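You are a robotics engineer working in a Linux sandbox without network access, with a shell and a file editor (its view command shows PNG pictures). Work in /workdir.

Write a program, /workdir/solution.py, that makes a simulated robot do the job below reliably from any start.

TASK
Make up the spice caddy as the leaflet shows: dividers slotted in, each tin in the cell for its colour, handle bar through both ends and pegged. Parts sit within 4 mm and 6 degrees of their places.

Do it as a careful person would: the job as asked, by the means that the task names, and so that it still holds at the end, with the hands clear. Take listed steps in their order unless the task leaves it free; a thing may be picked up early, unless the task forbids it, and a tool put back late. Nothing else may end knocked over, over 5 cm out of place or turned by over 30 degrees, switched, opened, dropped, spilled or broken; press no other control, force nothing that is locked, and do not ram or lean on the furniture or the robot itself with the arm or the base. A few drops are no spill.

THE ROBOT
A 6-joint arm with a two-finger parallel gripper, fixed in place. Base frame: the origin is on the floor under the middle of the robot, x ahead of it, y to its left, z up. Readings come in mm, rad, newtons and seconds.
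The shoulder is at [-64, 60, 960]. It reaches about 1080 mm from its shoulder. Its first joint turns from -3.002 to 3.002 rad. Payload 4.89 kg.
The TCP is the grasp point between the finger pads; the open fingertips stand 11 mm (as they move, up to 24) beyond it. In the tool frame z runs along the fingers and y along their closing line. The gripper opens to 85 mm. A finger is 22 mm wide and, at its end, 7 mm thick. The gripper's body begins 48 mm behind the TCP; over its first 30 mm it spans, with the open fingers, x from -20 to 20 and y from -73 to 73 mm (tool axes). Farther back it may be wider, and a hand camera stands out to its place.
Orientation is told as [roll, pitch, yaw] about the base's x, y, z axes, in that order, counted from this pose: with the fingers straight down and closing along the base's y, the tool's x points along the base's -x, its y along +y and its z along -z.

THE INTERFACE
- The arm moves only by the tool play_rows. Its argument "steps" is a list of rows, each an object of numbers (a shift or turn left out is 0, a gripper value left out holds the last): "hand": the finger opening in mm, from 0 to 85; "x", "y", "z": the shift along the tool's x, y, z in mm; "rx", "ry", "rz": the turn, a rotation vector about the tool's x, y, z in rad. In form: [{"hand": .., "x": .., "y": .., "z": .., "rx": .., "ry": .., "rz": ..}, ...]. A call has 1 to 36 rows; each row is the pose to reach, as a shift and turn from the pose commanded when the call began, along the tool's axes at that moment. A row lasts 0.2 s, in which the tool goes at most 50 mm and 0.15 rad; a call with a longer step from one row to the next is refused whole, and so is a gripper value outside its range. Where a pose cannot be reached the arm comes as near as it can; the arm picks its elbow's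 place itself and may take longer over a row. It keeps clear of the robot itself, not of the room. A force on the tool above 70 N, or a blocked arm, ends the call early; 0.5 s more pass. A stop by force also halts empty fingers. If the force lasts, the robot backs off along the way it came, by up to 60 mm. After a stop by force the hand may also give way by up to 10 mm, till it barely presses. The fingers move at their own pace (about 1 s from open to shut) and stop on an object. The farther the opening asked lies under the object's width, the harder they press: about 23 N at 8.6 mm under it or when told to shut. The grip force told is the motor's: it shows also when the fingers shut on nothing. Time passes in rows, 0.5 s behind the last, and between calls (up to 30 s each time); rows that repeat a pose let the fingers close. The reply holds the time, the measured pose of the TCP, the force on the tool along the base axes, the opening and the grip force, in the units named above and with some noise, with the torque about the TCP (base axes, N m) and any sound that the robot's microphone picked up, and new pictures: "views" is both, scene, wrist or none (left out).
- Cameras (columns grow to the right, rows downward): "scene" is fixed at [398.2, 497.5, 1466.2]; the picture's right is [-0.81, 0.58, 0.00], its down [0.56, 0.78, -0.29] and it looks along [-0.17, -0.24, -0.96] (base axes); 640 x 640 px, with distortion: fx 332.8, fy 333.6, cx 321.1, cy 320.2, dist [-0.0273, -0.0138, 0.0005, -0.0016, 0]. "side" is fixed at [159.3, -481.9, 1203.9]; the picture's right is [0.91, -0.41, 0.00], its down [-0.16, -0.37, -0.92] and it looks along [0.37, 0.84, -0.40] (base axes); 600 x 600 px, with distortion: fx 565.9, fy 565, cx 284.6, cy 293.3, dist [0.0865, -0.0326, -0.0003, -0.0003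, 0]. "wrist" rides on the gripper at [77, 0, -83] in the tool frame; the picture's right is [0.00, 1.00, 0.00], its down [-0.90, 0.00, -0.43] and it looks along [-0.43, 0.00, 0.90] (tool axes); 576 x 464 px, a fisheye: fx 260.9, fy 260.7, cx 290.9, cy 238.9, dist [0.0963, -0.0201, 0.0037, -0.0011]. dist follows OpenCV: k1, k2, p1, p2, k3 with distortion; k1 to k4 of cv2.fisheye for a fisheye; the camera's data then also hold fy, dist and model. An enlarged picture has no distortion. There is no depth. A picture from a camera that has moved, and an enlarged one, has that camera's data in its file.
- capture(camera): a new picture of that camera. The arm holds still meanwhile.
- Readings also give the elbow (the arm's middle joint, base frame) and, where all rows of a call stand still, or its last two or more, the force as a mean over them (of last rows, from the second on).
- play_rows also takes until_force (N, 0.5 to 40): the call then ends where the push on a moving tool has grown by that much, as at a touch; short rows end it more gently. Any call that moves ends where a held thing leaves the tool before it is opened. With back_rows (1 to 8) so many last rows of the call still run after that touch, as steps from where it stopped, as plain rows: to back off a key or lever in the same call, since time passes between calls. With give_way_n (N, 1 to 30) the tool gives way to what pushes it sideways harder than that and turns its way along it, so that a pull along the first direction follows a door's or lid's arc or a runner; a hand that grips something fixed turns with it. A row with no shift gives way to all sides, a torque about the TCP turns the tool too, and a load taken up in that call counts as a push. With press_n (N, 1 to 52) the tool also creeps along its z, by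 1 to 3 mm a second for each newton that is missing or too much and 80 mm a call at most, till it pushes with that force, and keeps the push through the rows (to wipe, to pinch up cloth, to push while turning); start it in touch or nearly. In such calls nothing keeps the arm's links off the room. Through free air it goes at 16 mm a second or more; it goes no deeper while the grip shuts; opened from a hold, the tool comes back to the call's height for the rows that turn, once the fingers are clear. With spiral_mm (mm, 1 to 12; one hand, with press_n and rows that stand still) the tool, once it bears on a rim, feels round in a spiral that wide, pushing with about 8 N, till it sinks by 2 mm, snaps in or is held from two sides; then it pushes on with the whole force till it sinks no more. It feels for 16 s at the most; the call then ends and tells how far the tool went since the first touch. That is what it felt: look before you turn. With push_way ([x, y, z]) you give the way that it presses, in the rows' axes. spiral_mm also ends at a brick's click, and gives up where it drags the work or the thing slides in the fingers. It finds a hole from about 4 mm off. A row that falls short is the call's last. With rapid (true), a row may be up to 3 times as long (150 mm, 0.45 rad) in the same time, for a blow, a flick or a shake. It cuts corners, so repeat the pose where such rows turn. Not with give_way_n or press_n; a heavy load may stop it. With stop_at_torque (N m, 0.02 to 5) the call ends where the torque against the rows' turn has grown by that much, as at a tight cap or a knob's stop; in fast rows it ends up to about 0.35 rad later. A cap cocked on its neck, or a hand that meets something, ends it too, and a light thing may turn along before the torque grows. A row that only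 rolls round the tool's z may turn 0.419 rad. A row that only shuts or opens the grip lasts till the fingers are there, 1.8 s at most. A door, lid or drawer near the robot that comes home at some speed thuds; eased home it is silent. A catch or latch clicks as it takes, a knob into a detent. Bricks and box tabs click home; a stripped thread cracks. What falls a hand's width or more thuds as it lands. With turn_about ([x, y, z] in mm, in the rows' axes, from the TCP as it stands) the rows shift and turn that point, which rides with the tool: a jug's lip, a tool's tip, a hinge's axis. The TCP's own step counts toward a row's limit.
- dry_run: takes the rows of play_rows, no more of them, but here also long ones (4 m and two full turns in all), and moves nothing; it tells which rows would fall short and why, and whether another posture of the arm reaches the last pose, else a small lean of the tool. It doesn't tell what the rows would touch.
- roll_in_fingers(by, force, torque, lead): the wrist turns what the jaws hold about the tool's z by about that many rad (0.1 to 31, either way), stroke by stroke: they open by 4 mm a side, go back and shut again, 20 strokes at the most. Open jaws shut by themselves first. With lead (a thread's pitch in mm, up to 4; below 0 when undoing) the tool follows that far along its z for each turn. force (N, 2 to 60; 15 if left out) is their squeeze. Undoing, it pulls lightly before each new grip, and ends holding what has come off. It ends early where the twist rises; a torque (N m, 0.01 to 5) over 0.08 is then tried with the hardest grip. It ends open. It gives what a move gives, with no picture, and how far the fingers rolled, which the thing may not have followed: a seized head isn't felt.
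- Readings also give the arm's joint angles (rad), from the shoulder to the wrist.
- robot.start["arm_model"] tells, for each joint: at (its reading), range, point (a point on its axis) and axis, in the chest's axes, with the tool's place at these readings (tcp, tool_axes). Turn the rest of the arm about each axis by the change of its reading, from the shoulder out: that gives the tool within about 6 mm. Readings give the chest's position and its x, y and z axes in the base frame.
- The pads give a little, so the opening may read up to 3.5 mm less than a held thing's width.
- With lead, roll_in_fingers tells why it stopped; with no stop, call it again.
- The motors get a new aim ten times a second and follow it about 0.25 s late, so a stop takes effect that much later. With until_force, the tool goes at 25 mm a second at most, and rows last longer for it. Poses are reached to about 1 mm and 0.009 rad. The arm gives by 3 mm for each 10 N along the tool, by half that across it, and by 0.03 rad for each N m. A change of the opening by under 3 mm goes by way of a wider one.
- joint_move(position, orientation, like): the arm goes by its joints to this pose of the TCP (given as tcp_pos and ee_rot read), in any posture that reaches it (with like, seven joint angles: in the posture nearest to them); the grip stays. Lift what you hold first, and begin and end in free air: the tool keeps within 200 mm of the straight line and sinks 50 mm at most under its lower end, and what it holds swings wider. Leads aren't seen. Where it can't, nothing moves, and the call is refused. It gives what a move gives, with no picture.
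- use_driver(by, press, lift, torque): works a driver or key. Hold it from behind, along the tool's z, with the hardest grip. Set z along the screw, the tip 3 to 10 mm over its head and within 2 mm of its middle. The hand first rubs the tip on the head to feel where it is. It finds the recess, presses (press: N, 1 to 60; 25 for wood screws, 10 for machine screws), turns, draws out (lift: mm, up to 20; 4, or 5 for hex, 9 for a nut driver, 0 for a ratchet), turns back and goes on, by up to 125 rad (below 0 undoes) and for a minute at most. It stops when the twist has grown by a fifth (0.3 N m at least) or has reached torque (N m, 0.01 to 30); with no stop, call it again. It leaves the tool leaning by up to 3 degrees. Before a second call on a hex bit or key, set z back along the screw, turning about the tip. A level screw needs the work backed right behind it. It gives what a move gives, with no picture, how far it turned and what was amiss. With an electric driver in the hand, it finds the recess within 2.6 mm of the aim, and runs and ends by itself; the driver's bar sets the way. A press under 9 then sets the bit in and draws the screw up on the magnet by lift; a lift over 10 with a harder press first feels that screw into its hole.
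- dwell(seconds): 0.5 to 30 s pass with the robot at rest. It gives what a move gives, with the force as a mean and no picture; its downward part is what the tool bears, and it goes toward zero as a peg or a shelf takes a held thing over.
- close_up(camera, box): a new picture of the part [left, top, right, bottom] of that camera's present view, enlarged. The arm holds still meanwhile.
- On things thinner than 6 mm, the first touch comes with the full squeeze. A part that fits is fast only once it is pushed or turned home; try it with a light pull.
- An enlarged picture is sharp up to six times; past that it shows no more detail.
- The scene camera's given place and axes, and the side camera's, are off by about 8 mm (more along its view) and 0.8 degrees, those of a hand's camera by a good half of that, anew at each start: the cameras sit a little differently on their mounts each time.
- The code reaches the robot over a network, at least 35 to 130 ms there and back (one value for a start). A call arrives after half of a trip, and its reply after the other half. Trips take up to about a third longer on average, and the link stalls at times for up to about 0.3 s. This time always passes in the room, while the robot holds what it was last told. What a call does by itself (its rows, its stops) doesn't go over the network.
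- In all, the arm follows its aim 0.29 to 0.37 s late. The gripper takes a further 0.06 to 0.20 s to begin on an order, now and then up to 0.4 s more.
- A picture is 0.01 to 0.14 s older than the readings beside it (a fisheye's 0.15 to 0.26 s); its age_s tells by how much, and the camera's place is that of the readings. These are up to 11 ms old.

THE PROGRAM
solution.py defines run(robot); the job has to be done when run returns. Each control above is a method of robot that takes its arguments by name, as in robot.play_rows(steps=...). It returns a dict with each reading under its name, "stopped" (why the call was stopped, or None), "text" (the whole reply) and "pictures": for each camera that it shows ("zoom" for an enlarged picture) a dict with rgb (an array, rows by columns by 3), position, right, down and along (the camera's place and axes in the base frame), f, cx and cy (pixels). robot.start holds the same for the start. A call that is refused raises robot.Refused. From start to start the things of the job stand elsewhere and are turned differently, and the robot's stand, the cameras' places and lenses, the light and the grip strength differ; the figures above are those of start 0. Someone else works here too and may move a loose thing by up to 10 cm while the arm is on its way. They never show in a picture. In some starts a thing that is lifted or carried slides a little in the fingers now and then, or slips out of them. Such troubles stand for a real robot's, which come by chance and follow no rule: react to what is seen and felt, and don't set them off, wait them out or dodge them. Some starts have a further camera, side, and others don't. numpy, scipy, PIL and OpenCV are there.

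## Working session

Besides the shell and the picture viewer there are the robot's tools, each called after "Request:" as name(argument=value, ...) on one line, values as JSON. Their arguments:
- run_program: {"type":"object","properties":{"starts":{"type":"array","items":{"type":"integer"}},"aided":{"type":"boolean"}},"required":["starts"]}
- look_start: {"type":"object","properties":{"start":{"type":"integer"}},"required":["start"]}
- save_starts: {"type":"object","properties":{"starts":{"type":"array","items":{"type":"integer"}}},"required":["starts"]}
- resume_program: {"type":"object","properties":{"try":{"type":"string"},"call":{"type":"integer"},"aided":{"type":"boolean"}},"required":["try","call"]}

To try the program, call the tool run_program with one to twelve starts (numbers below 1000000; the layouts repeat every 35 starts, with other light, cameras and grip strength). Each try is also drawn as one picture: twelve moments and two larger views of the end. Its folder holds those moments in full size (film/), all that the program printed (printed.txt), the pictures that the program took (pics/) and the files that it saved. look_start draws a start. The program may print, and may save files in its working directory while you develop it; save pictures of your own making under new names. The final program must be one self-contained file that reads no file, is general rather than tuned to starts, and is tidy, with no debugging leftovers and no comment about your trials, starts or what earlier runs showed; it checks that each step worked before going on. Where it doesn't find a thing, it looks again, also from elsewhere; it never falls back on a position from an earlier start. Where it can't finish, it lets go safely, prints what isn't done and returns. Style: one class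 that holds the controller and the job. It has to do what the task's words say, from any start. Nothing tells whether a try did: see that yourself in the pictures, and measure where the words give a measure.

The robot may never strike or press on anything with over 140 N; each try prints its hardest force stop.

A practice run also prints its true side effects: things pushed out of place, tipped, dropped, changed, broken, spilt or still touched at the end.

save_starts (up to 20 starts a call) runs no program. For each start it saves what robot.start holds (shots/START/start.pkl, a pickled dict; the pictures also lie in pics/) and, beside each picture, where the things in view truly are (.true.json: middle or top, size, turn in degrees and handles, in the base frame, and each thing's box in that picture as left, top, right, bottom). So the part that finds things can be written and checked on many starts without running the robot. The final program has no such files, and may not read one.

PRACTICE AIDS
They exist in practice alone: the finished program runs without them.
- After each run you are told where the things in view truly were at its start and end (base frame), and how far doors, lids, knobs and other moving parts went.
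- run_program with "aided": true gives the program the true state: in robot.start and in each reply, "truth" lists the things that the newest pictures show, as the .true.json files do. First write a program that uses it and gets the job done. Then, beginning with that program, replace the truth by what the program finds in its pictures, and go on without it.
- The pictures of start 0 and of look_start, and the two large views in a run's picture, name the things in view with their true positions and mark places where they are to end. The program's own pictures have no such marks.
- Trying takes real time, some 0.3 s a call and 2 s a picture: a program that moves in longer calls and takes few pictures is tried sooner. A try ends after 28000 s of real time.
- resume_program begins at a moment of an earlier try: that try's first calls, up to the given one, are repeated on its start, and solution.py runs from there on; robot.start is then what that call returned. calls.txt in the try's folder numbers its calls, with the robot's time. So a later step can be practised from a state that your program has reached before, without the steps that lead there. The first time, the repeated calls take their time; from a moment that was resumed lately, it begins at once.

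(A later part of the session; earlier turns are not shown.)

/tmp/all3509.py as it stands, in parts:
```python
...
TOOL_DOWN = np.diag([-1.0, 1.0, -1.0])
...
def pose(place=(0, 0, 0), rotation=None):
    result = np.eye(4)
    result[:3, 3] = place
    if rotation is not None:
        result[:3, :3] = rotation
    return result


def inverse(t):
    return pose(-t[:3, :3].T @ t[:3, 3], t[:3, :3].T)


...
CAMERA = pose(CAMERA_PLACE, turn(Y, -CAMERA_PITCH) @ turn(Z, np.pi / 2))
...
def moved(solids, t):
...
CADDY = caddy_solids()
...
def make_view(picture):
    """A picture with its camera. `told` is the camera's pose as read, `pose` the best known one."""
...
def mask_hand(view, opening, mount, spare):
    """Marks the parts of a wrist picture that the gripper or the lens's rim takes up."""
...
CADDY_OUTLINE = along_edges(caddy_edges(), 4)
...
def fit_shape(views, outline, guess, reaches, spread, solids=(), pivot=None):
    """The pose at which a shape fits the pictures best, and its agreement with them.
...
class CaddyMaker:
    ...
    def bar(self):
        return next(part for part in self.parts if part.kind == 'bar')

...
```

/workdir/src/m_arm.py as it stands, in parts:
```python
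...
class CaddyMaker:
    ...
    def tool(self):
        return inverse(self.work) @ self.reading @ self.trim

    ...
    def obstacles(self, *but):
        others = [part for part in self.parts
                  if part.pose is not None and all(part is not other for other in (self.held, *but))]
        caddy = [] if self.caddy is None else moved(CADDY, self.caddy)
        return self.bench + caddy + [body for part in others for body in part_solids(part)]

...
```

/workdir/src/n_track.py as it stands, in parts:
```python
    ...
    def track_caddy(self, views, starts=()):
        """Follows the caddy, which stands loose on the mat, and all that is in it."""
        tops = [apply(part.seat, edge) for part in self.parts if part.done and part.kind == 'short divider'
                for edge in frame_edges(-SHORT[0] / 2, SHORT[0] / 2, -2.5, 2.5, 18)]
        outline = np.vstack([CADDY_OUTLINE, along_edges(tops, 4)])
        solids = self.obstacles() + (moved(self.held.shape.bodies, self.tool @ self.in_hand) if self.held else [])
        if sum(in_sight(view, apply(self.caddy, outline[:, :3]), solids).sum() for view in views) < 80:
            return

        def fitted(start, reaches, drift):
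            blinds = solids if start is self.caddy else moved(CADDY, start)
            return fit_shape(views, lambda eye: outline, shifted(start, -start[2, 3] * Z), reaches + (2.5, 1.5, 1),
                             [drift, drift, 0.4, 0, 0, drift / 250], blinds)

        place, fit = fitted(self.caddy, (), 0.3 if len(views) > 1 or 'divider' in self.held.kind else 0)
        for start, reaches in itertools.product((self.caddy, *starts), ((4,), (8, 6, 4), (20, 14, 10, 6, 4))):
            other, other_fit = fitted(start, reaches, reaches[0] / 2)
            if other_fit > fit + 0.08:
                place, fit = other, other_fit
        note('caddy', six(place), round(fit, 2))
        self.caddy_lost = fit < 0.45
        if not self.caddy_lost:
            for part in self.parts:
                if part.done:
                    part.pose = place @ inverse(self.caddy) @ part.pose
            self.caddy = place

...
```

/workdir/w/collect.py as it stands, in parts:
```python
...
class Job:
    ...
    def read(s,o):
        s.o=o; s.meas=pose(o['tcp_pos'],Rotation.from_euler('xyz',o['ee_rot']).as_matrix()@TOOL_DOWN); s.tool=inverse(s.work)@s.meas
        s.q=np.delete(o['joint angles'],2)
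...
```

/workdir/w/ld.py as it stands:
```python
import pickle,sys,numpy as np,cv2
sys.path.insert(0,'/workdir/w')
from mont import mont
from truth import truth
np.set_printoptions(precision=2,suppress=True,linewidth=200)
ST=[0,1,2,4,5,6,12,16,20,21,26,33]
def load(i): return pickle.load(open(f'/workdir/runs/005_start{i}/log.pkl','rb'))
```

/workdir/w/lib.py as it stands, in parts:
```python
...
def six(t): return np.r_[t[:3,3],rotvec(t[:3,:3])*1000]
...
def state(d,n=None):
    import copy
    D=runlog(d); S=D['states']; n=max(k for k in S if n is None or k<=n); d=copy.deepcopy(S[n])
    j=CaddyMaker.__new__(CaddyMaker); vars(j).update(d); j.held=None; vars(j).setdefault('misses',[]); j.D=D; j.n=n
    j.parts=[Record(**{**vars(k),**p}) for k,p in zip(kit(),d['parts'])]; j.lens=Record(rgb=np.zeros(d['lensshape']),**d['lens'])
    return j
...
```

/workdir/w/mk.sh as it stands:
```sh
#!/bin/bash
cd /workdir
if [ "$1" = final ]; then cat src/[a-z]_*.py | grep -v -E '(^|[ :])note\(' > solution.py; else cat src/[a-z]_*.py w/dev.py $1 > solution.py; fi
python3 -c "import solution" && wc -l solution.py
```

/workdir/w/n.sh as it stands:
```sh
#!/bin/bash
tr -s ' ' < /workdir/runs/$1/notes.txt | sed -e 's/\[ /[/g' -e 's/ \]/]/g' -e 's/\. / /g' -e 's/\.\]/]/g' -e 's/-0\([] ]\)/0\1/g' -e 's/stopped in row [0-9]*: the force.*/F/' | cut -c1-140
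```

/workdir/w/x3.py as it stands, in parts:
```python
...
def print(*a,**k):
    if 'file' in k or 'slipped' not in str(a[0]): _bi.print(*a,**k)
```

View /workdir/runs/045_start210/film.png

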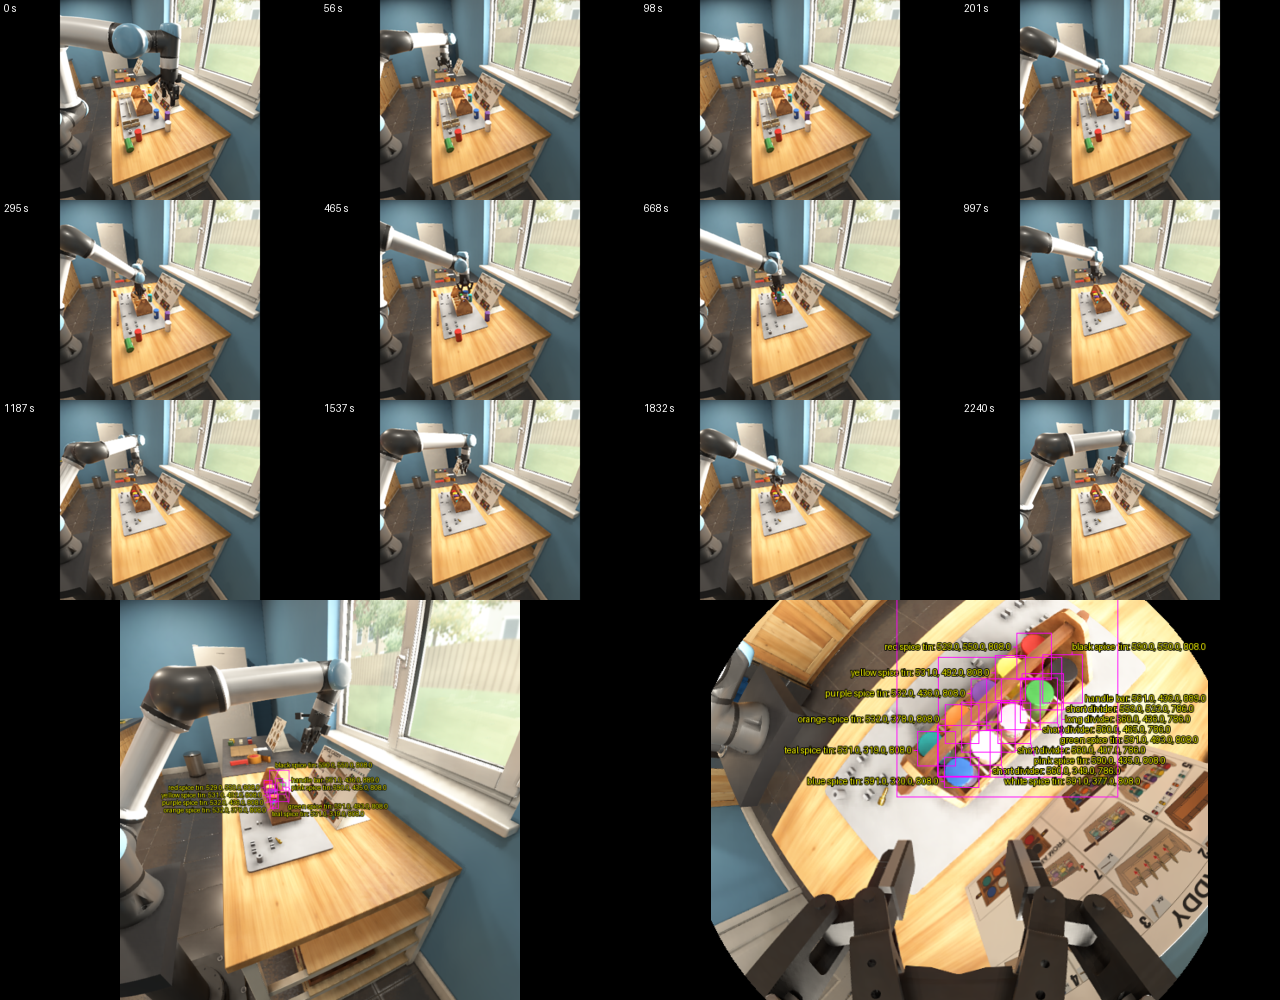

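```bash
cd /workdir/runs/045_start210; ls; ls pics | wc -l; ls pics | sed -n '1,6p;400,404p'; sed -n '385,400p' calls.txt | cut -c1-160; cat ../../w/dev.py; cat ../../w/lib.py
```

```text
calls.txt
film
film.png
pics
printed.txt
solution.py
618
000_scene.json
000_scene.png
000_side.json
000_side.png
000_wrist.json
000_wrist.png
525_zoom.png
527_zoom.json
527_zoom.png
530_zoom.json
530_zoom.png
385 769.6 s capture
386 772.2 s play_rows
387 773.4 s play_rows
388 774.5 s play_rows
389 777.8 s play_rows
390 784.0 s play_rows
391 784.1 s close_up
392 786.1 s play_rows
393 786.2 s close_up
394 789.0 s play_rows
395 790.7 s play_rows
396 793.0 s play_rows
397 793.1 s close_up
398 795.7 s play_rows
399 795.8 s close_up
400 798.7 s play_rows

import pickle as _pk, time as _tm, traceback as _tb, copy as _cp, base64 as _b64, zlib as _zl
np.set_printoptions(precision=1,suppress=True,linewidth=200)
def six(t): return np.r_[t[:3,3],rotvec(t[:3,:3])*1000]
_LOG=[]; _F=[None]; _ST={}; _RESUME=None
def note(*a):
    print(f'[{len(_LOG)}]',*a,file=_F[0],flush=True)
def _strip(o): return dict(o,pictures={k:{a:b for a,b in c.items() if a!='rgb'} for k,c in (o.get('pictures') or {}).items()})
def _snap(j):
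    d={k:v for k,v in vars(j).items() if k not in ('robot','parts','held','reply','lens','get_bearings')}
    d['parts']=[{k:v for k,v in vars(p).items() if k!='shape'} for p in j.parts]; d['reply']=_strip(j.reply)
    d['lens']={k:v for k,v in vars(j.lens).items() if k not in ('rgb','lab','usable')}; d['lensshape']=j.lens.rgb.shape
    return _cp.deepcopy(d)
def _restore(d,robot):
    j=CaddyMaker.__new__(CaddyMaker); d=_cp.deepcopy(d); vars(j).update(d); j.robot=robot; j.held=None; vars(j).setdefault('misses',[])
    j.parts=[Record(**{**vars(k),**p}) for k,p in zip(kit(),d['parts'])]; j.lens=Record(rgb=np.zeros(d['lensshape']),**d['lens'])
    return j
_adv=CaddyMaker.advance
def _advance(self,part,*a,**k):
    _ST[len(_LOG)]=_snap(self); return _adv(self,part,*a,**k)
CaddyMaker.advance=_advance
class Logged:
    def __init__(s,robot): s.r=robot; s.start=robot.start; s.Refused=robot.Refused
    def __getattr__(s,name):
        def call(**kw):
            o=getattr(s.r,name)(**kw)
            _LOG.append((name,kw,_strip(o)))
            return o
        return call
_run=run
def run(robot):
    _F[0]=open('notes.txt','w'); t=_tm.time()
    try:
        if _RESUME:
            j=_restore(_pk.loads(_zl.decompress(_b64.b64decode(_RESUME))),Logged(robot)); j.reply=robot.start; j.aim=j.aim if gap(j.aim,j.reading)[0]<2 else j.reading; j.get_bearings=lambda:None; j.work_through()
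        else: _run(Logged(robot))
    except Exception: note(_tb.format_exc()[-600:]); print(_tb.format_exc().strip().split("\n")[-1])
    finally: _pk.dump(dict(start=robot.start,log=_LOG,states=_ST),open('log.pkl','wb'))
    print('calls',len(_LOG),'real',round(_tm.time()-t),'cpu',round(_tm.process_time()))

_se=CaddyMaker.search
def _search(self,part):
    _ST[len(_LOG)]=_snap(self); note('search',part.name,part.last); return _se(self,part)
CaddyMaker.search=_search
import os; os.environ['OPENBLAS_NUM_THREADS']='1'
import glob,time
from ld import *
import os
_s=''.join(open(f).read() for f in sorted(glob.glob('/workdir/src/[a-z]_*.py'))); _f='/tmp/all%d.py'%os.getpid(); open(_f,'w').write(_s); exec(compile(_s,_f,'exec'))
def twork(i):
    T,O,R,a=truth(i); return pose(O+R@[120,0,0],R)
def draw(v,P,k=2,im=None,col=(0,255,0)):
    if im is None: im=cv2.resize(v.rgb[...,::-1].copy(),None,fx=k,fy=k,interpolation=cv2.INTER_CUBIC)
    for u in (project(v,P)+.5)*k-.5:
        if abs(u).max()<5000: cv2.circle(im,(int(round(u[0]*4)),int(round(u[1]*4))),4,col,-1,cv2.LINE_AA,2)
    return im
def wv(c,w=85):
    v=make_view(c); mask_hand(v,w,np.eye(4),6); return v
def six(t): return np.r_[t[:3,3],rotvec(t[:3,:3])*1000]
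def survey(i,names=('survey','high')):
    C=pickle.load(open('/workdir/w/calib.pkl','rb')); w,m=C[i]; V=[]
    for l in load(i)['log']:
        if l['name'] in names:
            v=make_view(l['pic']); mask_hand(v,85,m,3); v.pose=inverse(w)@v.told@m; V.append(v)
    T=[dict(t,p=apply(inverse(w),t['centre'])) for t in truth(i)[0]]
    return V,T
def runlog(d):
    d='/workdir/runs/'+d; D=pickle.load(open(d+'/log.pkl','rb'))
    F=sorted(glob.glob(d+'/pics/*.png'),key=lambda f:int(f.split('/')[-1].split('_')[0])); F=iter(F[len(F)-sum(len(o['pictures']) for _,_,o in D['log']):])
    for n,kw,o in D['log']:
        for k,c in o['pictures'].items(): c['file']=next(F,None)
    return D
def withrgb(c): return dict(c,rgb=cv2.imread(c['file'])[...,::-1])
SV=['006_start2']+['007_start%d'%i for i in (1,21,33,26,4,16,20)]
def zsurvey(d,n=25):
    D=runlog(d); w,m=pickle.load(open(f'/workdir/runs/{d}/calib.pkl','rb')); V=[]
    for _,kw,o in D['log']:
        for c in o['pictures'].values():
            if len(V)<n: v=make_view(withrgb(c)); mask_hand(v,85,m,3); v.pose=inverse(w)@v.told@m; V.append(v)
    T=[dict(t,p=apply(inverse(w),t['centre'])) for t in truth(int(d.split('start')[1]))[0]]
    return V[1:],T
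np.set_printoptions(precision=1,suppress=True,linewidth=200)
def note(*a): print(*a)
def state(d,n=None):
    import copy
    D=runlog(d); S=D['states']; n=max(k for k in S if n is None or k<=n); d=copy.deepcopy(S[n])
    j=CaddyMaker.__new__(CaddyMaker); vars(j).update(d); j.held=None; vars(j).setdefault('misses',[]); j.D=D; j.n=n
    j.parts=[Record(**{**vars(k),**p}) for k,p in zip(kit(),d['parts'])]; j.lens=Record(rgb=np.zeros(d['lensshape']),**d['lens'])
    return j
def viewat(j,n):
    """view of call n (1-based count as in notes)"""
    o=j.D['log'][n-1][2]; v=make_view(withrgb(list(o['pictures'].values())[0])); v.pose=inverse(j.work)@v.told@j.mount; v.cast=j.cast
    w=[x[2]['gripper_width'] for x in j.D['log'][:n] if 'gripper_width' in x[2]][-1]; mask_hand(v,min(max(w,0),85),j.mount,2.5); return v
def P(j,name): return next(p for p in j.parts if name in p.name)
def pics(j,n,k):
    out=[]
    for m in range(n,0,-1):
        if j.D['log'][m-1][2]['pictures']: out.append(viewat(j,m))
        if len(out)==k: return out[::-1]
def crop(v,pts,centre,r=30,k=6):
    im=draw(v,pts,k); u=(project(v,centre)*k).astype(int); im=cv2.copyMakeBorder(im,*[r*k]*4,0)
    if (u<0).any() or (u>=np.array(v.rgb.shape[1::-1])*k).any(): return np.zeros((2*r*k,2*r*k,3),np.uint8)
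    return im[u[1]:u[1]+2*r*k,u[0]:u[0]+2*r*k]
```

```bash
cd /workdir; w/mk.sh; cd runs/045_start210; awk 'NR>=415 && NR<=530 {printf "%s:%s%s ", $1,$2,substr($4,1,2)}' calls.txt; echo; cat pics/$(ls pics | grep -E '^4[0-9][0-9]_zoom.json' | head -1) | tr -d ' \n' | cut -c1-500
```

```text
1982 solution.py
415:826.1pl 416:827.6pl 417:829.9pl 418:830.0cl 419:833.3pl 420:833.4cl 421:837.2pl 422:837.3cl 423:842.5pl 424:842.5cl 425:846.1pl 426:847.8pl 427:849.7pl 428:857.9pl 429:859.0pl 430:859.1cl 431:859.3ca 432:861.3pl 433:861.4cl 434:861.6ca 435:870.7pl 436:872.3pl 437:874.6pl 438:874.7cl 439:882.1pl 440:882.2cl 441:885.7pl 442:887.5pl 443:894.2pl 444:895.5pl 445:896.8pl 446:898.3pl 447:900.6pl 448:900.7cl 449:903.3pl 450:903.4cl 451:906.8pl 452:906.9cl 453:910.2pl 454:910.3cl 455:915.1pl 456:915.2cl 457:920.1pl 458:920.2cl 459:929.4pl 460:930.5pl 461:930.6cl 462:934.2pl 463:935.7pl 464:940.1pl 465:941.7pl 466:944.0pl 467:944.1cl 468:946.5pl 469:946.6cl 470:949.0pl 471:949.1cl 472:953.9pl 473:954.0cl 474:956.9pl 475:957.0cl 476:959.4pl 477:959.5cl 478:962.3pl 479:962.4cl 480:996.9pl 481:997.0cl 482:1000.5pl 483:1002.3pl 484:1004.1pl 485:1006.6pl 486:1008.2pl 487:1010.5pl 488:1013.2pl 489:1013.3cl 490:1016.8pl 491:1018.6pl 492:1019.7pl 493:1020.9pl 494:1022.4pl 495:1024.8pl 496:1024.9cl 497:1027.7pl 498:1027.8cl 499:1031.2pl 500:1031.3cl 501:1035.2pl 502:1035.3cl 503:1038.9pl 504:1040.4pl 505:1041.8pl 506:1043.3pl 507:1045.6pl 508:1045.7cl 509:1050.4pl 510:1050.5cl 511:1054.0pl 512:1054.0cl 513:1057.5pl 514:1057.6cl 515:1060.8pl 516:1060.9cl 517:1063.3pl 518:1063.4cl 519:1067.1pl 520:1067.2cl 521:1101.9pl 522:1102.0cl 523:1105.6pl 524:1107.3pl 525:1109.0pl 526:1110.6pl 527:1112.9pl 528:1145.5pl 529:1145.5cl 530:1148.4pl 
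{"position":[559.1,-131.7,993.4],"right":[-1.0,0.0012,-0.0016],"down":[0.0003,0.8781,0.4784],"along":[0.002,0.4784,-0.8781],"f":309.5,"cx":300.7,"cy":302.8,"age_s":0.239}
```

Request:
run_program(starts=[210,215], aided=true)

```text
start 210: the program ran to its end; ended at 887 s after 416 calls; force stops 0; side effects: none; picture: runs/046_start210/film.png
truly, at the start (base frame, mm): short divider middle [430.0, 602.0, 768.0], turned 0.0 degrees; short divider middle [430.0, 648.0, 768.0], turned 0.0 degrees; short divider middle [430.0, 158.0, 768.0], turned 0.0 degrees; short divider middle [430.0, 112.0, 768.0], turned 0.0 degrees; long divider middle [440.0, 380.0, 768.0], turned -90.0 degrees; black spice tin middle [622.0, 768.0, 780.0], turned 169.0 degrees; green spice tin middle [386.0, -46.0, 761.0], turned 6.0 degrees; pink spice tin middle [647.0, 583.0, 790.0], turned 30.0 degrees; white spice tin middle [670.0, -7.0, 780.0], turned 172.0 degrees; blue spice tin middle [639.0, 150.0, 790.0], turned -97.0 degrees; red spice tin middle [455.0, -11.0, 780.0], turned 133.0 degrees; yellow spice tin middle [741.0, 682.0, 780.0], turned -48.0 degrees; purple spice tin middle [715.0, 97.0, 780.0], turned 94.0 degrees; orange spice tin middle [334.0, 722.0, 780.0], turned -105.0 degrees; teal spice tin middle [673.0, 433.0, 790.0], turned -88.0 degrees; handle bar middle [340.0, 369.0, 748.0], turned 87.0 degrees
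truly, at the end (base frame, mm): short divider middle [560.0, 409.0, 786.0], turned 0.0 degrees; short divider middle [560.0, 467.0, 786.0], turned 180.0 degrees; short divider middle [560.0, 351.0, 786.0], turned 0.0 degrees; short divider middle [560.0, 293.0, 786.0], turned 0.0 degrees; long divider middle [560.0, 380.0, 786.0], turned -90.0 degrees; black spice tin middle [590.0, 496.0, 808.0], turned -158.0 degrees; green spice tin middle [591.0, 439.0, 808.0], turned -160.0 degrees; pink spice tin middle [591.0, 379.0, 808.0], turned 66.0 degrees; white spice tin middle [591.0, 321.0, 808.0], turned -128.0 degrees; blue spice tin middle [590.0, 264.0, 808.0], turned -19.0 degrees; red spice tin middle [530.0, 495.0, 808.0], turned -143.0 degrees; yellow spice tin middle [530.0, 438.0, 808.0], turned -36.0 degrees; purple spice tin middle [530.0, 380.0, 808.0], turned 149.0 degrees; orange spice tin middle [531.0, 322.0, 808.0], turned -120.0 degrees; teal spice tin middle [530.0, 263.0, 808.0], turned -173.0 degrees; handle bar middle [560.0, 382.0, 889.0], turned -90.0 degrees
handle bar: it slipped out of the fingers
The caddy is made up.
calls 416 real 996 cpu 201

start 215: the program ran to its end; ended at 1380 s after 583 calls; force stops 0; side effects: none; picture: runs/046_start215/film.png
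truly, at the start (base frame, mm): short divider middle [630.0, -48.0, 768.0], turned 0.0 degrees; short divider middle [630.0, -2.0, 768.0], turned 0.0 degrees; short divider middle [630.0, -492.0, 768.0], turned 0.0 degrees; short divider middle [630.0, -538.0, 768.0], turned 0.0 degrees; long divider middle [640.0, -270.0, 768.0], turned -90.0 degrees; black spice tin middle [760.0, -44.0, 790.0], turned -82.0 degrees; green spice tin middle [949.0, -574.0, 761.0], turned 87.0 degrees; pink spice tin middle [924.0, 61.0, 780.0], turned -177.0 degrees; white spice tin middle [530.0, -343.0, 780.0], turned 107.0 degrees; blue spice tin middle [840.0, -686.0, 762.0], turned -176.0 degrees; red spice tin middle [647.0, -677.0, 780.0], turned 164.0 degrees; yellow spice tin middle [529.0, 55.0, 780.0], turned 24.0 degrees; purple spice tin middle [773.0, -494.0, 790.0], turned 99.0 degrees; orange spice tin middle [633.0, 162.0, 762.0], turned -178.0 degrees; teal spice tin middle [797.0, 48.0, 790.0], turned 129.0 degrees; handle bar middle [588.0, -270.0, 768.0], turned -90.0 degrees
truly, at the end (base frame, mm): short divider middle [760.0, -241.0, 786.0], turned 0.0 degrees; short divider middle [760.0, -183.0, 786.0], turned 0.0 degrees; short divider middle [760.0, -299.0, 786.0], turned 0.0 degrees; short divider middle [760.0, -357.0, 786.0], turned 0.0 degrees; long divider middle [760.0, -270.0, 786.0], turned -90.0 degrees; black spice tin middle [790.0, -154.0, 808.0], turned -112.0 degrees; green spice tin middle [791.0, -213.0, 808.0], turned 23.0 degrees; pink spice tin middle [790.0, -271.0, 808.0], turned 136.0 degrees; white spice tin middle [790.0, -329.0, 808.0], turned 107.0 degrees; blue spice tin middle [790.0, -386.0, 808.0], turned -56.0 degrees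; red spice tin middle [730.0, -154.0, 808.0], turned -77.0 degrees; yellow spice tin middle [730.0, -212.0, 808.0], turned -13.0 degrees; purple spice tin middle [730.0, -271.0, 808.0], turned 93.0 degrees; orange spice tin middle [730.0, -328.0, 808.0], turned -106.0 degrees; teal spice tin middle [731.0, -386.0, 808.0], turned 108.0 degrees; handle bar middle [761.0, -270.0, 889.0], turned 90.0 degrees
green tin: it had to be drawn clear
green tin: it had to be drawn clear
blue tin: it slipped out of the fingers
teal tin: it slipped out of the fingers
The caddy is made up.
calls 583 real 1900 cpu 687
```

```bash
cd /workdir/runs/045_start210; awk 'NR>=355 && NR<=415 {printf "%s:%s%s ", $1,$2,substr($4,1,2)}' calls.txt; echo; ls pics/*.png | sed 's/pics.//;s/.png//' | awk -F_ '$1>=500 && $1<=720 {printf "%s%s ", $1, substr($2,1,1)}'; echo; python3 - <<'E'
import glob
calls=[l.split() for l in open('calls.txt')]; pc=[int(c[0]) for c in calls if c[3] in('capture','close_up')]
F=sorted(glob.glob('pics/*.png'),key=lambda f:int(f.split('/')[-1].split('_')[0]))[3:]
print(len(pc),len(F))
E
```

```text
355:740.2pl 356:740.2cl 357:740.4ca 358:742.4pl 359:742.5cl 360:742.7ca 361:744.6pl 362:745.7pl 363:748.3pl 364:748.3cl 365:748.5ca 366:750.5pl 367:750.6cl 368:750.8ca 369:752.8pl 370:754.0pl 371:756.6pl 372:756.7cl 373:756.9ca 374:758.9pl 375:759.0cl 376:759.2ca 377:761.3pl 378:762.6pl 379:763.9pl 380:767.0pl 381:767.1cl 382:767.3ca 383:769.3pl 384:769.4cl 385:769.6ca 386:772.2pl 387:773.4pl 388:774.5pl 389:777.8pl 390:784.0pl 391:784.1cl 392:786.1pl 393:786.2cl 394:789.0pl 395:790.7pl 396:793.0pl 397:793.1cl 398:795.7pl 399:795.8cl 400:798.7pl 401:798.7cl 402:801.9pl 403:802.0cl 404:806.6pl 405:806.7cl 406:811.9pl 407:812.0cl 408:815.9pl 409:818.1pl 410:819.8pl 411:821.9pl 412:822.0cl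 413:824.0pl 414:824.1cl 415:826.1pl 
501z 503z 506z 509z 515z 517z 519z 521z 523z 525z 527z 530z 538z 545z 547z 549z 551z 557z 560z 562z 564z 566z 568z 570z 572z 580z 582z 584z 586z 589z 591z 593z 595z 600z 602z 604z 607z 609z 611z 613z 618z 620z 622z 625z 627z 629z 631z 636z 638z 640z 643z 645z 647z 649z 654z 656z 658z 661z 663z 665z 667z 672z 674z 676z 679z 681z 683z 685z 690z 692z 694z 696z 698z 701z 703z 708z 710z 712z 714z 716z 718z 
306 306
```

```bash
cd /workdir/runs/045_start210; awk 'NR>=340 && NR<=355 {printf "%s:%s%s ", $1,$2,substr($4,1,2)}' calls.txt; cat > ../../w/mont.py <<'E'
import sys,glob,cv2,numpy as np
d=sys.argv[1]; cols=int(sys.argv[2]); sz=int(sys.argv[3]); T=[]
for n in sys.argv[4:]:
    f=glob.glob(f'/workdir/runs/{d}/pics/{int(n):03d}_*.png')
    im=cv2.resize(cv2.imread(f[0]),(sz,sz),interpolation=cv2.INTER_AREA) if f else np.zeros((sz,sz,3),np.uint8)
    cv2.putText(im,n,(3,16),0,.55,(0,255,0),2); T.append(im)
T+=[T[0]*0]*(-len(T)%cols)
cv2.imwrite('/workdir/w/m.png',np.vstack([np.hstack(T[i:i+cols]) for i in range(0,len(T),cols)]))
E
python3 ../../w/mont.py 045_start210 4 300 349 352 357 360 368 376 382 385 391 393 397 403
```

```text
340:723.2ca 341:725.5pl 342:725.5cl 343:725.7ca 344:727.3pl 345:728.5pl 346:729.7pl 347:732.1pl 348:732.2cl 349:732.3ca 350:734.4pl 351:734.4cl 352:734.6ca 353:736.5pl 354:737.7pl 355:740.2pl 
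```

View /workdir/w/m.png

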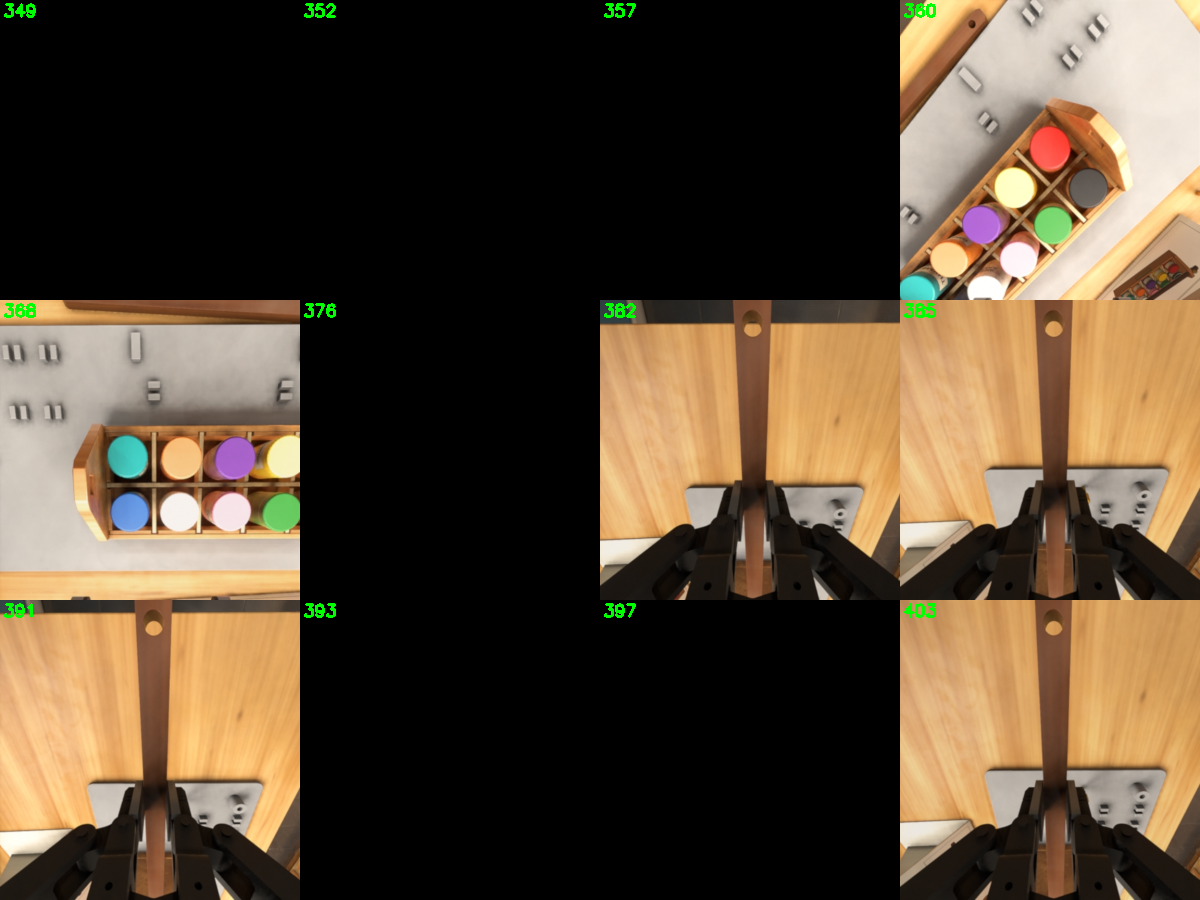

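```bash
cd /workdir/w; cat > t60.py <<'E'
from lib import *
import json
def rawviews(run,j):
    d='/workdir/runs/'+run
    calls=[l.split() for l in open(d+'/calls.txt')]; pc=[int(c[0]) for c in calls if c[3] in('capture','close_up')]
    F=sorted(glob.glob(d+'/pics/*.png'),key=lambda f:int(f.split('/')[-1].split('_')[0])); F=dict(zip(pc,F[len(F)-len(pc):]))
    def get(n,w=16):
        c=json.load(open(F[n][:-3]+'json')); c['rgb']=cv2.imread(F[n])[...,::-1]
        v=make_view(c); v.pose=inverse(j.work)@v.told@j.mount; v.cast=j.cast; mask_hand(v,w,j.mount,2.5); v.tool=inverse(j.work)@v.told@inverse(CAMERA); v.file=F[n].split('/')[-1]; return v
    return F,get
if __name__=='__main__':
    j=state('046_start210'); F,get=rawviews('045_start210',j)
    for n in F:
        if 325<=n<=482:
            v=get(n)
            if 'wrist' in v.file: continue
            best=max((fit_shape([v],lambda e:CADDY_OUTLINE,pose(y*Y),(6,4,2.5,1.5,1),[5,5,.4,0,0,.02],moved(CADDY,pose(y*Y))) for y in range(0,70,8)),key=lambda r:r[1])
            print(n,v.file[:3],six(v.tool@pose(rotation=TOOL_DOWN))[:5].round(),'| caddy',best[0][:2,3],round(best[1],2))
E
python3 t60.py | tr -s ' ' | sed 's/\. / /g;s/\.\]/]/g;s/\[ /[/g'; ./n.sh 046_start210 | grep -A12 'plan handle' | head -30
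```

```text
[318] plan handle bar 22.1 hold [-70 0 22.3 0 0 0] 24 to 0 [0.1 -153.3 140]
[320] measure handle bar [-0.2 0.1 -0.2] [1.5 -0.1 0.4] 0.93 1
[322] grasp handle bar [-0.4 0.1 -0.4 -1.5 1.9 -1.6] 16.2 [-0.1 0.2 0.8]
[326] lose handle bar it slipped out of the fingers
[326] TROUBLE handle bar it slipped out of the fingers
[326] search handle bar [-59 -174.3 205.3]
[332] caddy [-0.1 -0.1 0.2 0 0 -0.8] 0.85
[332] measure right peg [0.1 -0.2 -0.7] [5.7 2.5 0] 0.88 3
[332] found handle bar [-128.5 -80 20.4] [0 0 1] 0.96 0.04 1
[336] measure handle bar [0.2 -0.1 -0.1] [-0.3 0 -0.4] 0.95 2
[336] holes True
[336] plan handle bar 1.4 hold [24 0 18.8 0 0 0] 32 to 0 [-0.2 -153.1 140.2]
[338] measure handle bar [-0.1 -0.5 -0.3] [-0.4 0 0.6] 0.92 1
[340] grasp handle bar [-0.7 0.7 -0.5 -2.9 -2.1 -3.9] 16.0 [0.2 -0.8 -0.4]
[343] in hand handle bar 0.8 slid [0 1.9] 0.82 16.0
[343] loose [0.1 -0.1 0.7 0 -6.5 0.3] 0.84 
[345] guide [-0.8 -0.1 0.1 0 -3.1 3.1] [0.5 -0.1 -0.9] True
[346] in hand handle bar 0.8 slid [0 1.9] 0.82 16.0
[346] loose [0 0 0.8 0 -3.9 0.3] 0.84 
[348] guide [0 -0.6 0.2 -4 2.4 5.3] [-0.8 -0.6 -3.5] True
[351] measure handle bar [-0.5 -0.8 -0.1] [6.9 -0.2 2.3] 0.93 1
[351] draw 153.81420593529623 0.07102537484860126
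[353] measure handle bar [0.1 -0.9 -0.1] [-0.2 0 -0.8] 0.9 1
[355] grasp handle bar [-1.6 -0.4 -0.4 -0.8 -4.6 0.9] 16.0 [-0.3 0 -0.1]Traceback (most recent call last):
  File "/workdir/w/t60.py", line 1, in <module>
    from lib import *
  File "/workdir/w/lib.py", line 3, in <module>
    from ld import *
  File "/workdir/w/ld.py", line 3, in <module>
    from mont import mont
  File "/workdir/w/mont.py", line 2, in <module>
    d=sys.argv[1]; cols=int(sys.argv[2]); sz=int(sys.argv[3]); T=[]
      ~~~~~~~~^^^
IndexError: list index out of range
```

```bash
cd /workdir/w; mv mont.py mt.py; grep -ho "mont([^)]*)" *.py | sort | uniq -c | sort -rn | head -3; cat > mont.py <<'E'
import cv2,numpy as np
def mont(T,cols=4,sz=300,out='/workdir/w/m.png'):
    T=[cv2.resize(t,(sz,sz),interpolation=cv2.INTER_AREA) for t in T]; T+=[T[0]*0]*(-len(T)%cols)
    cv2.imwrite(out,np.vstack([np.hstack(T[i:i+cols]) for i in range(0,len(T),cols)]))
E
python3 t60.py | tr -s ' ' | sed 's/\. / /g;s/\.\]/]/g;s/\[ /[/g'
```

```text
      2 mont(ims,3,576,'w/m1.jpg')
      1 mont(ims[22:35],3,640,'w/m2.jpg',list(range(22,35)
      1 mont(ims[10:22],3,640,'w/m1.jpg',list(range(10,22)
326 368 [60 -90 324 -0 198] | caddy [0.1 -0.1] 0.84
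328 370 [-29 73 281 -578 112] | caddy [0.2 -0.5] 0.8
330 372 [-168 200 152 -80 184] | caddy [0 0] 0.0
332 375 [-169 -182 153 -1 197] | caddy [0 0] 0.0
334 377 [-224 -81 90 10 9] | caddy [0.3 16 ] 0.78
339 382 [0 -456 163 -2 3] | caddy [0 0] 0.0
342 385 [1 -430 164 42 -44] | caddy [0 0] 0.0
348 391 [0 -458 164 43 -44] | caddy [0 0] 0.0
351 394 [0 -430 163 43 -44] | caddy [0 0] 0.0
356 399 [-0 -458 163 43 -44] | caddy [0 0] 0.0
359 403 [0 -430 167 43 -44] | caddy [0 0] 0.0
364 408 [1 -456 166 38 -34] | caddy [0 0] 0.0
367 411 [-0 -429 163 41 -42] | caddy [0 0] 0.0
372 416 [-0 -456 163 40 -42] | caddy [0 0] 0.0
375 419 [-2 -429 166 40 -42] | caddy [0 0] 0.0
381 425 [-2 -456 165 41 -42] | caddy [0 0] 0.0
384 428 [2 -429 166 40 -42] | caddy [0 0] 0.0
391 436 [-225 -82 89 45 -32] | caddy [0.7 24 ] 0.64
393 438 [-224 -83 66 45 -32] | caddy [1.2 0 ] 0.38
397 442 [-224 -87 91 51 -30] | caddy [-0 24] 0.8
399 444 [-219 49 152 -154 156] | caddy [0.5 26.6] 0.66
401 446 [-145 49 133 241 543] | caddy [0.5 25.5] 0.93
403 448 [-213 217 152 -152 152] | caddy [0 0] 0.0
405 450 [-171 -184 154 -5 195] | caddy [0 0] 0.0
407 452 [-218 12 95 29 26] | caddy [0.1 8 ] 0.71
412 457 [-172 24 90 -2 0] | caddy [0.2 24 ] 0.61
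414 459 [-173 23 68 -2 0] | caddy [-0.4 40 ] 0.79
418 464 [-173 23 114 -1 -0] | caddy [0.6 26.8] 0.63
420 466 [-130 213 172 -74 182] | caddy [0.8 24 ] 0.18
422 468 [-112 -171 171 4 195] | caddy [0 0] 0.0
424 470 [-174 25 106 -5 2] | caddy [0.6 26.8] 0.62
430 476 [0 -411 159 -2 1] | caddy [0 0] 0.0
433 479 [2 -383 158 -2 1] | caddy [0 0] 0.0
438 485 [0 -178 229 -1 1] | caddy [0.3 26.3] 0.83
440 487 [-2 -35 230 5 -7] | caddy [0.2 26.6] 0.81
448 495 [0 109 229 -3 -3] | caddy [0.7 47.3] 0.68
450 497 [1 9 307 44 -42] | caddy [0.5 35.1] 0.84
452 499 [-37 31 298 -269 -290] | caddy [1.2 35.3] 0.72
454 501 [-31 41 326 -173 -53] | caddy [0.9 35.2] 0.72
456 503 [159 -112 259 142 695] | caddy [0.2 34.8] 0.73
458 506 [87 31 316 -401 4] | caddy [0.6 34.8] 0.68
461 509 [-3 100 200 -141 73] | caddy [0.8 34.1] 0.71
467 515 [-0 155 229 -0 0] | caddy [0.7 35.1] 0.75
469 517 [0 185 324 -150 149] | caddy [0.7 35 ] 0.89
471 519 [-62 220 308 -417 76] | caddy [0.9 35.2] 0.66
473 521 [128 3 274 430 441] | caddy [0.9 35.2] 0.71
475 523 [62 -55 324 0 196] | caddy [1.1 35.2] 0.83
477 525 [-4 -18 328 -124 -21] | caddy [0.9 35.2] 0.64
479 527 [123 -91 302 121 413] | caddy [0.8 35 ] 0.78
481 530 [-1 102 228 -8 -3] | caddy [0.6 35.5] 0.77
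```

```bash
cd /workdir; cat > solution.py <<'E'
def run(robot):
    print(robot.start['tcp_pos'],robot.start['ee_rot'],robot.start['force'],robot.start['moment'])
    for cam in ('wrist','scene','side'):
        try: o=robot.capture(camera=cam)
        except robot.Refused: continue
        print(cam,[t for t in o['truth'] if 'bar' in t['name']])
E
```

```text
(no output)
```

Request:
resume_program(try="045_start210", call=343, aided=true)

```text
start 210: the program ran to its end; ended at 726 s after 3 calls; force stops 0; side effects: sc bar is still touched; picture: runs/047_start210/film.png
truly, at the start (base frame, mm): short divider middle [430.0, 602.0, 768.0], turned 0.0 degrees; short divider middle [430.0, 648.0, 768.0], turned 0.0 degrees; short divider middle [430.0, 158.0, 768.0], turned 0.0 degrees; short divider middle [430.0, 112.0, 768.0], turned 0.0 degrees; long divider middle [440.0, 380.0, 768.0], turned -90.0 degrees; black spice tin middle [622.0, 768.0, 780.0], turned 169.0 degrees; green spice tin middle [386.0, -46.0, 761.0], turned 6.0 degrees; pink spice tin middle [647.0, 583.0, 790.0], turned 30.0 degrees; white spice tin middle [670.0, -7.0, 780.0], turned 172.0 degrees; blue spice tin middle [639.0, 150.0, 790.0], turned -97.0 degrees; red spice tin middle [455.0, -11.0, 780.0], turned 133.0 degrees; yellow spice tin middle [741.0, 682.0, 780.0], turned -48.0 degrees; purple spice tin middle [715.0, 97.0, 780.0], turned 94.0 degrees; orange spice tin middle [334.0, 722.0, 780.0], turned -105.0 degrees; teal spice tin middle [673.0, 433.0, 790.0], turned -88.0 degrees; handle bar middle [340.0, 369.0, 748.0], turned 87.0 degrees
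truly, at the end (base frame, mm): short divider middle [560.0, 409.0, 786.0], turned 0.0 degrees; short divider middle [560.0, 467.0, 786.0], turned -180.0 degrees; short divider middle [559.0, 351.0, 786.0], turned 0.0 degrees; short divider middle [560.0, 293.0, 786.0], turned 0.0 degrees; black spice tin middle [590.0, 496.0, 808.0], turned -156.0 degrees; green spice tin middle [591.0, 438.0, 808.0], turned -160.0 degrees; pink spice tin middle [590.0, 380.0, 808.0], turned 66.0 degrees; white spice tin middle [590.0, 322.0, 808.0], turned -128.0 degrees; red spice tin middle [530.0, 496.0, 808.0], turned -143.0 degrees; yellow spice tin middle [531.0, 438.0, 808.0], turned -36.0 degrees; purple spice tin middle [532.0, 381.0, 808.0], turned -121.0 degrees; orange spice tin middle [532.0, 323.0, 808.0], turned -124.0 degrees; teal spice tin middle [530.0, 263.0, 808.0], turned -172.0 degrees; handle bar middle [561.0, 22.0, 894.0], turned 90.0 degrees; brass peg middle [512.0, 58.0, 770.0], turned 46.0 degrees; spice caddy middle [560.0, 380.0, 831.0], turned -90.0 degrees
[561.0, -50.1, 913.5] [-0.002, -0.054, 1.569] [-0.3, -0.3, -1.1] [-0.04, -0.04, -0.05]
wrist [{'name': 'handle bar', 'centre': [561.0, 22.0, 894.0], 'size': [380.0, 16.0, 16.0], 'yaw': 90.0, 'tilt': 1, 'foot_top_z': [882.0, 906.0]}]
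scene [{'name': 'handle bar', 'centre': [561.0, 22.0, 894.0], 'size': [380.0, 16.0, 16.0], 'yaw': 90.0, 'tilt': 1, 'foot_top_z': [882.0, 906.0]}]
side [{'name': 'handle bar', 'centre': [561.0, 22.0, 894.0], 'size': [380.0, 16.0, 16.0], 'yaw': 90.0, 'tilt': 1, 'foot_top_z': [882.0, 906.0]}]
```

```bash
cd /workdir/w; ./n.sh 046_start215 | grep -E 'green|drag' | head -24; cat > t61.py <<'E'
from t60 import *
j=state('046_start215',175); F,get=rawviews('045_start215',j); g=P(j,'green'); print(j.n,g.pose[:3,3],g.pose[:3,2],j.bench[-1].corners[:2])
for n in F:
    if 150<=n<=400:
        v=get(n,0)
        if v.tool[2,3]<135 and v.tool[1,3]<-200: print(n,v.file[:3],(v.tool@pose((70+24)*Z))[:3,3].round(),(v.tool[:3,2]*100).round())
E
python3 t61.py | tr -s ' ' | sed 's/\. / /g;s/\.\]/]/g;s/\[ /[/g' | head -24
```

```text
[51] found green tin [188.8 -304.5 11.5] [1 0 0] 0.9 0.13 10
[166] drag green tin [-11.5 27.7 0] [0.8 0 -0.5]
[168] measure green tin [-1.1 0.5 0.4] [0 -1.7 -4.1] 0.93 1
[170] dragged [-11.7 27.7 -2.1] [0.7 1.4 1.4]
[173] lose green tin it had to be drawn clear
[173] TROUBLE green tin it had to be drawn clear
[173] search green tin [187.7 -304 11.9]
[179] found green tin [179.3 -291.5 11.7] [1 0 0] 0.9 0.11 1
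[179] drag green tin [0 30 0] [0.8 0 -0.5]
[181] measure green tin [-1.4 -0.1 0.3] [0 -2.1 -0.5] 0.91 1
[183] dragged [-0.3 29.6 -1.9] [0.5 1.4 2.8]
[186] lose green tin it had to be drawn clear
[186] TROUBLE green tin it had to be drawn clear
[186] search green tin [177.9 -291.6 11.9]
[192] found green tin [178.8 -271 11.5] [1 0 0] 0.92 0.12 1
[192] plan green tin 15.4 hold [16.5 0 -34.8 0 1795.8 0] 60 to 2 [80 240 21.7]
[195] measure green tin [0.1 0.5 0.3] [0 0.3 -2.6] 0.78 1
[197] grasp green tin [0.3 -0.3 -0.3 2.7 3.7 -1.9] 43.0 [-0.5 1.1 0.2]
[200] in hand green tin 0.63 slid [0 1.8] 0.61 43.0
[202] in hand green tin 0.62 slid [0 1.9] 0.65 43.0
[206] measure green tin [0.2 -4.5 0.5] [0.1 1.9 9] 0.78 1
[210] measure green tin [-0.3 -4.7 0.5] [0 5.5 9.2] 0.85 3
[210] plan green tin 10.4 hold [6.8 0 35.3 0 750 0] 52 to 0 [29.7 57.9 58.5]
[212] measure green tin [0.5 0 0.2] [0.1 4.4 1.7] 0.93 1Traceback (most recent call last):
  File "/workdir/w/t61.py", line 2, in <module>
    j=state('046_start215',175); F,get=rawviews('045_start215',j); g=P(j,'green'); print(j.n,g.pose[:3,3],g.pose[:3,2],j.bench[-1].corners[:2])
                                                                                             ~~~~~~^^^^^^
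TypeError: 'NoneType' object is not subscriptable
```

```bash
cd /workdir/w; sed -i 's/,175)/,166)/' t61.py; python3 t61.py | tr -s ' ' | sed 's/\. / /g;s/\.\]/]/g;s/\[ /[/g' | head -18
```

```text
166 [188.8 -304.5 11.5] [1 0 0] [[232.5 -239.6 -4.7]
 [162.3 174.4 -4.1]]
169 201 [191 -305 38] [84 -0 -54]
182 216 [182 -290 37] [84 -1 -54]
195 230 [182 -308 38] [84 -0 -54]
208 244 [200 -298 38] [84 0 -54]
221 258 [185 -282 38] [84 -0 -54]
234 272 [185 -297 38] [84 -1 -54]
247 286 [183 -282 38] [84 -0 -54]
260 300 [183 -300 37] [84 -0 -54]
273 314 [185 -283 38] [84 0 -54]
286 328 [184 -298 37] [84 -0 -54]
299 342 [185 -283 38] [84 -0 -54]
312 356 [187 -292 42] [84 0 -54]
325 370 [145 -285 6] [30 -20 -93]
385 432 [79 -392 5] [42 -19 -89]
```

```bash
cd /workdir; cat > w/t62.py <<'E'
from t60 import *
import lib
lib.note=lambda *a:0
for ns,done in (((399,401),0),((450,452),0),((454,456,458),0),((469,471,473,475,477,479),0)):
    j=state('046_start210',318); F,get=rawviews('045_start210',j); j.bar.pose=None
    V=[get(n,30) for n in ns]; t=time.time(); j.track_caddy(V)
    f=fit_shape(V,lambda e:CADDY_OUTLINE,j.caddy,(1.5,1),[.3,.3,.4,0,0,.001],j.obstacles())[1]
    print(ns,j.caddy[:3,3],j.caddy_lost,round(f,2),round(time.time()-t,1))
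E
cd w; python3 t62.py; cd ..; python3 - <<'E'
def sub(f,a,b,n=1):
    s=open(f).read(); assert s.count(a)==n,(f,a,s.count(a)); open(f,'w').write(s.replace(a,b))
sub('src/n_track.py',"""        for start, reaches in itertools.product((self.caddy, *starts), ((4,), (8, 6, 4), (20, 14, 10, 6, 4))):
""","""        tries = list(itertools.product((self.caddy, *starts), ((4,), (8, 6, 4), (20, 14, 10, 6, 4))))
        if fit < 0.7 and len(views) > 1:    # its long edges fit just as well when it has slid along them
            tries += [(self.caddy @ pose(y * Y), (8, 6, 4)) for y in range(-105, 106, 14)]
        for start, reaches in tries:
""")
E
cd w; python3 t62.py; cd ..; cat runs/04[46]*/notes.txt | grep ' caddy \[' | awk '{print int($NF*20)/20}' | sort -n | uniq -c | tr -s ' \n' ' '; grep -n "note('caddy" src/n_track.py
```

```text
(399, 401) [ 0.6 -0.5 -0.1] False 0.67 0.2
(450, 452) [ 0.1 -0.3 -0. ] True 0.4 0.3
(454, 456, 458) [ 0.1 -0.3 -0. ] True 0.45 0.4
(469, 471, 473, 475, 477, 479) [ 0.1 -0.3 -0. ] True 0.44 0.8
(399, 401) [  1.3 -90.   -0.1] False 0.6 0.7
(450, 452) [ 0.8 35.  -0.1] False 0.9 1.0
(454, 456, 458) [ 0.7 34.6  0. ] False 0.86 1.7
(469, 471, 473, 475, 477, 479) [ 0.9 34.8  0. ] False 0.84 3.0
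 1 0.6 6 0.7 21 0.75 45 0.8 120 0.85 198 0.9 34 0.95 97:        note('caddy', six(place), round(fit, 2))
```

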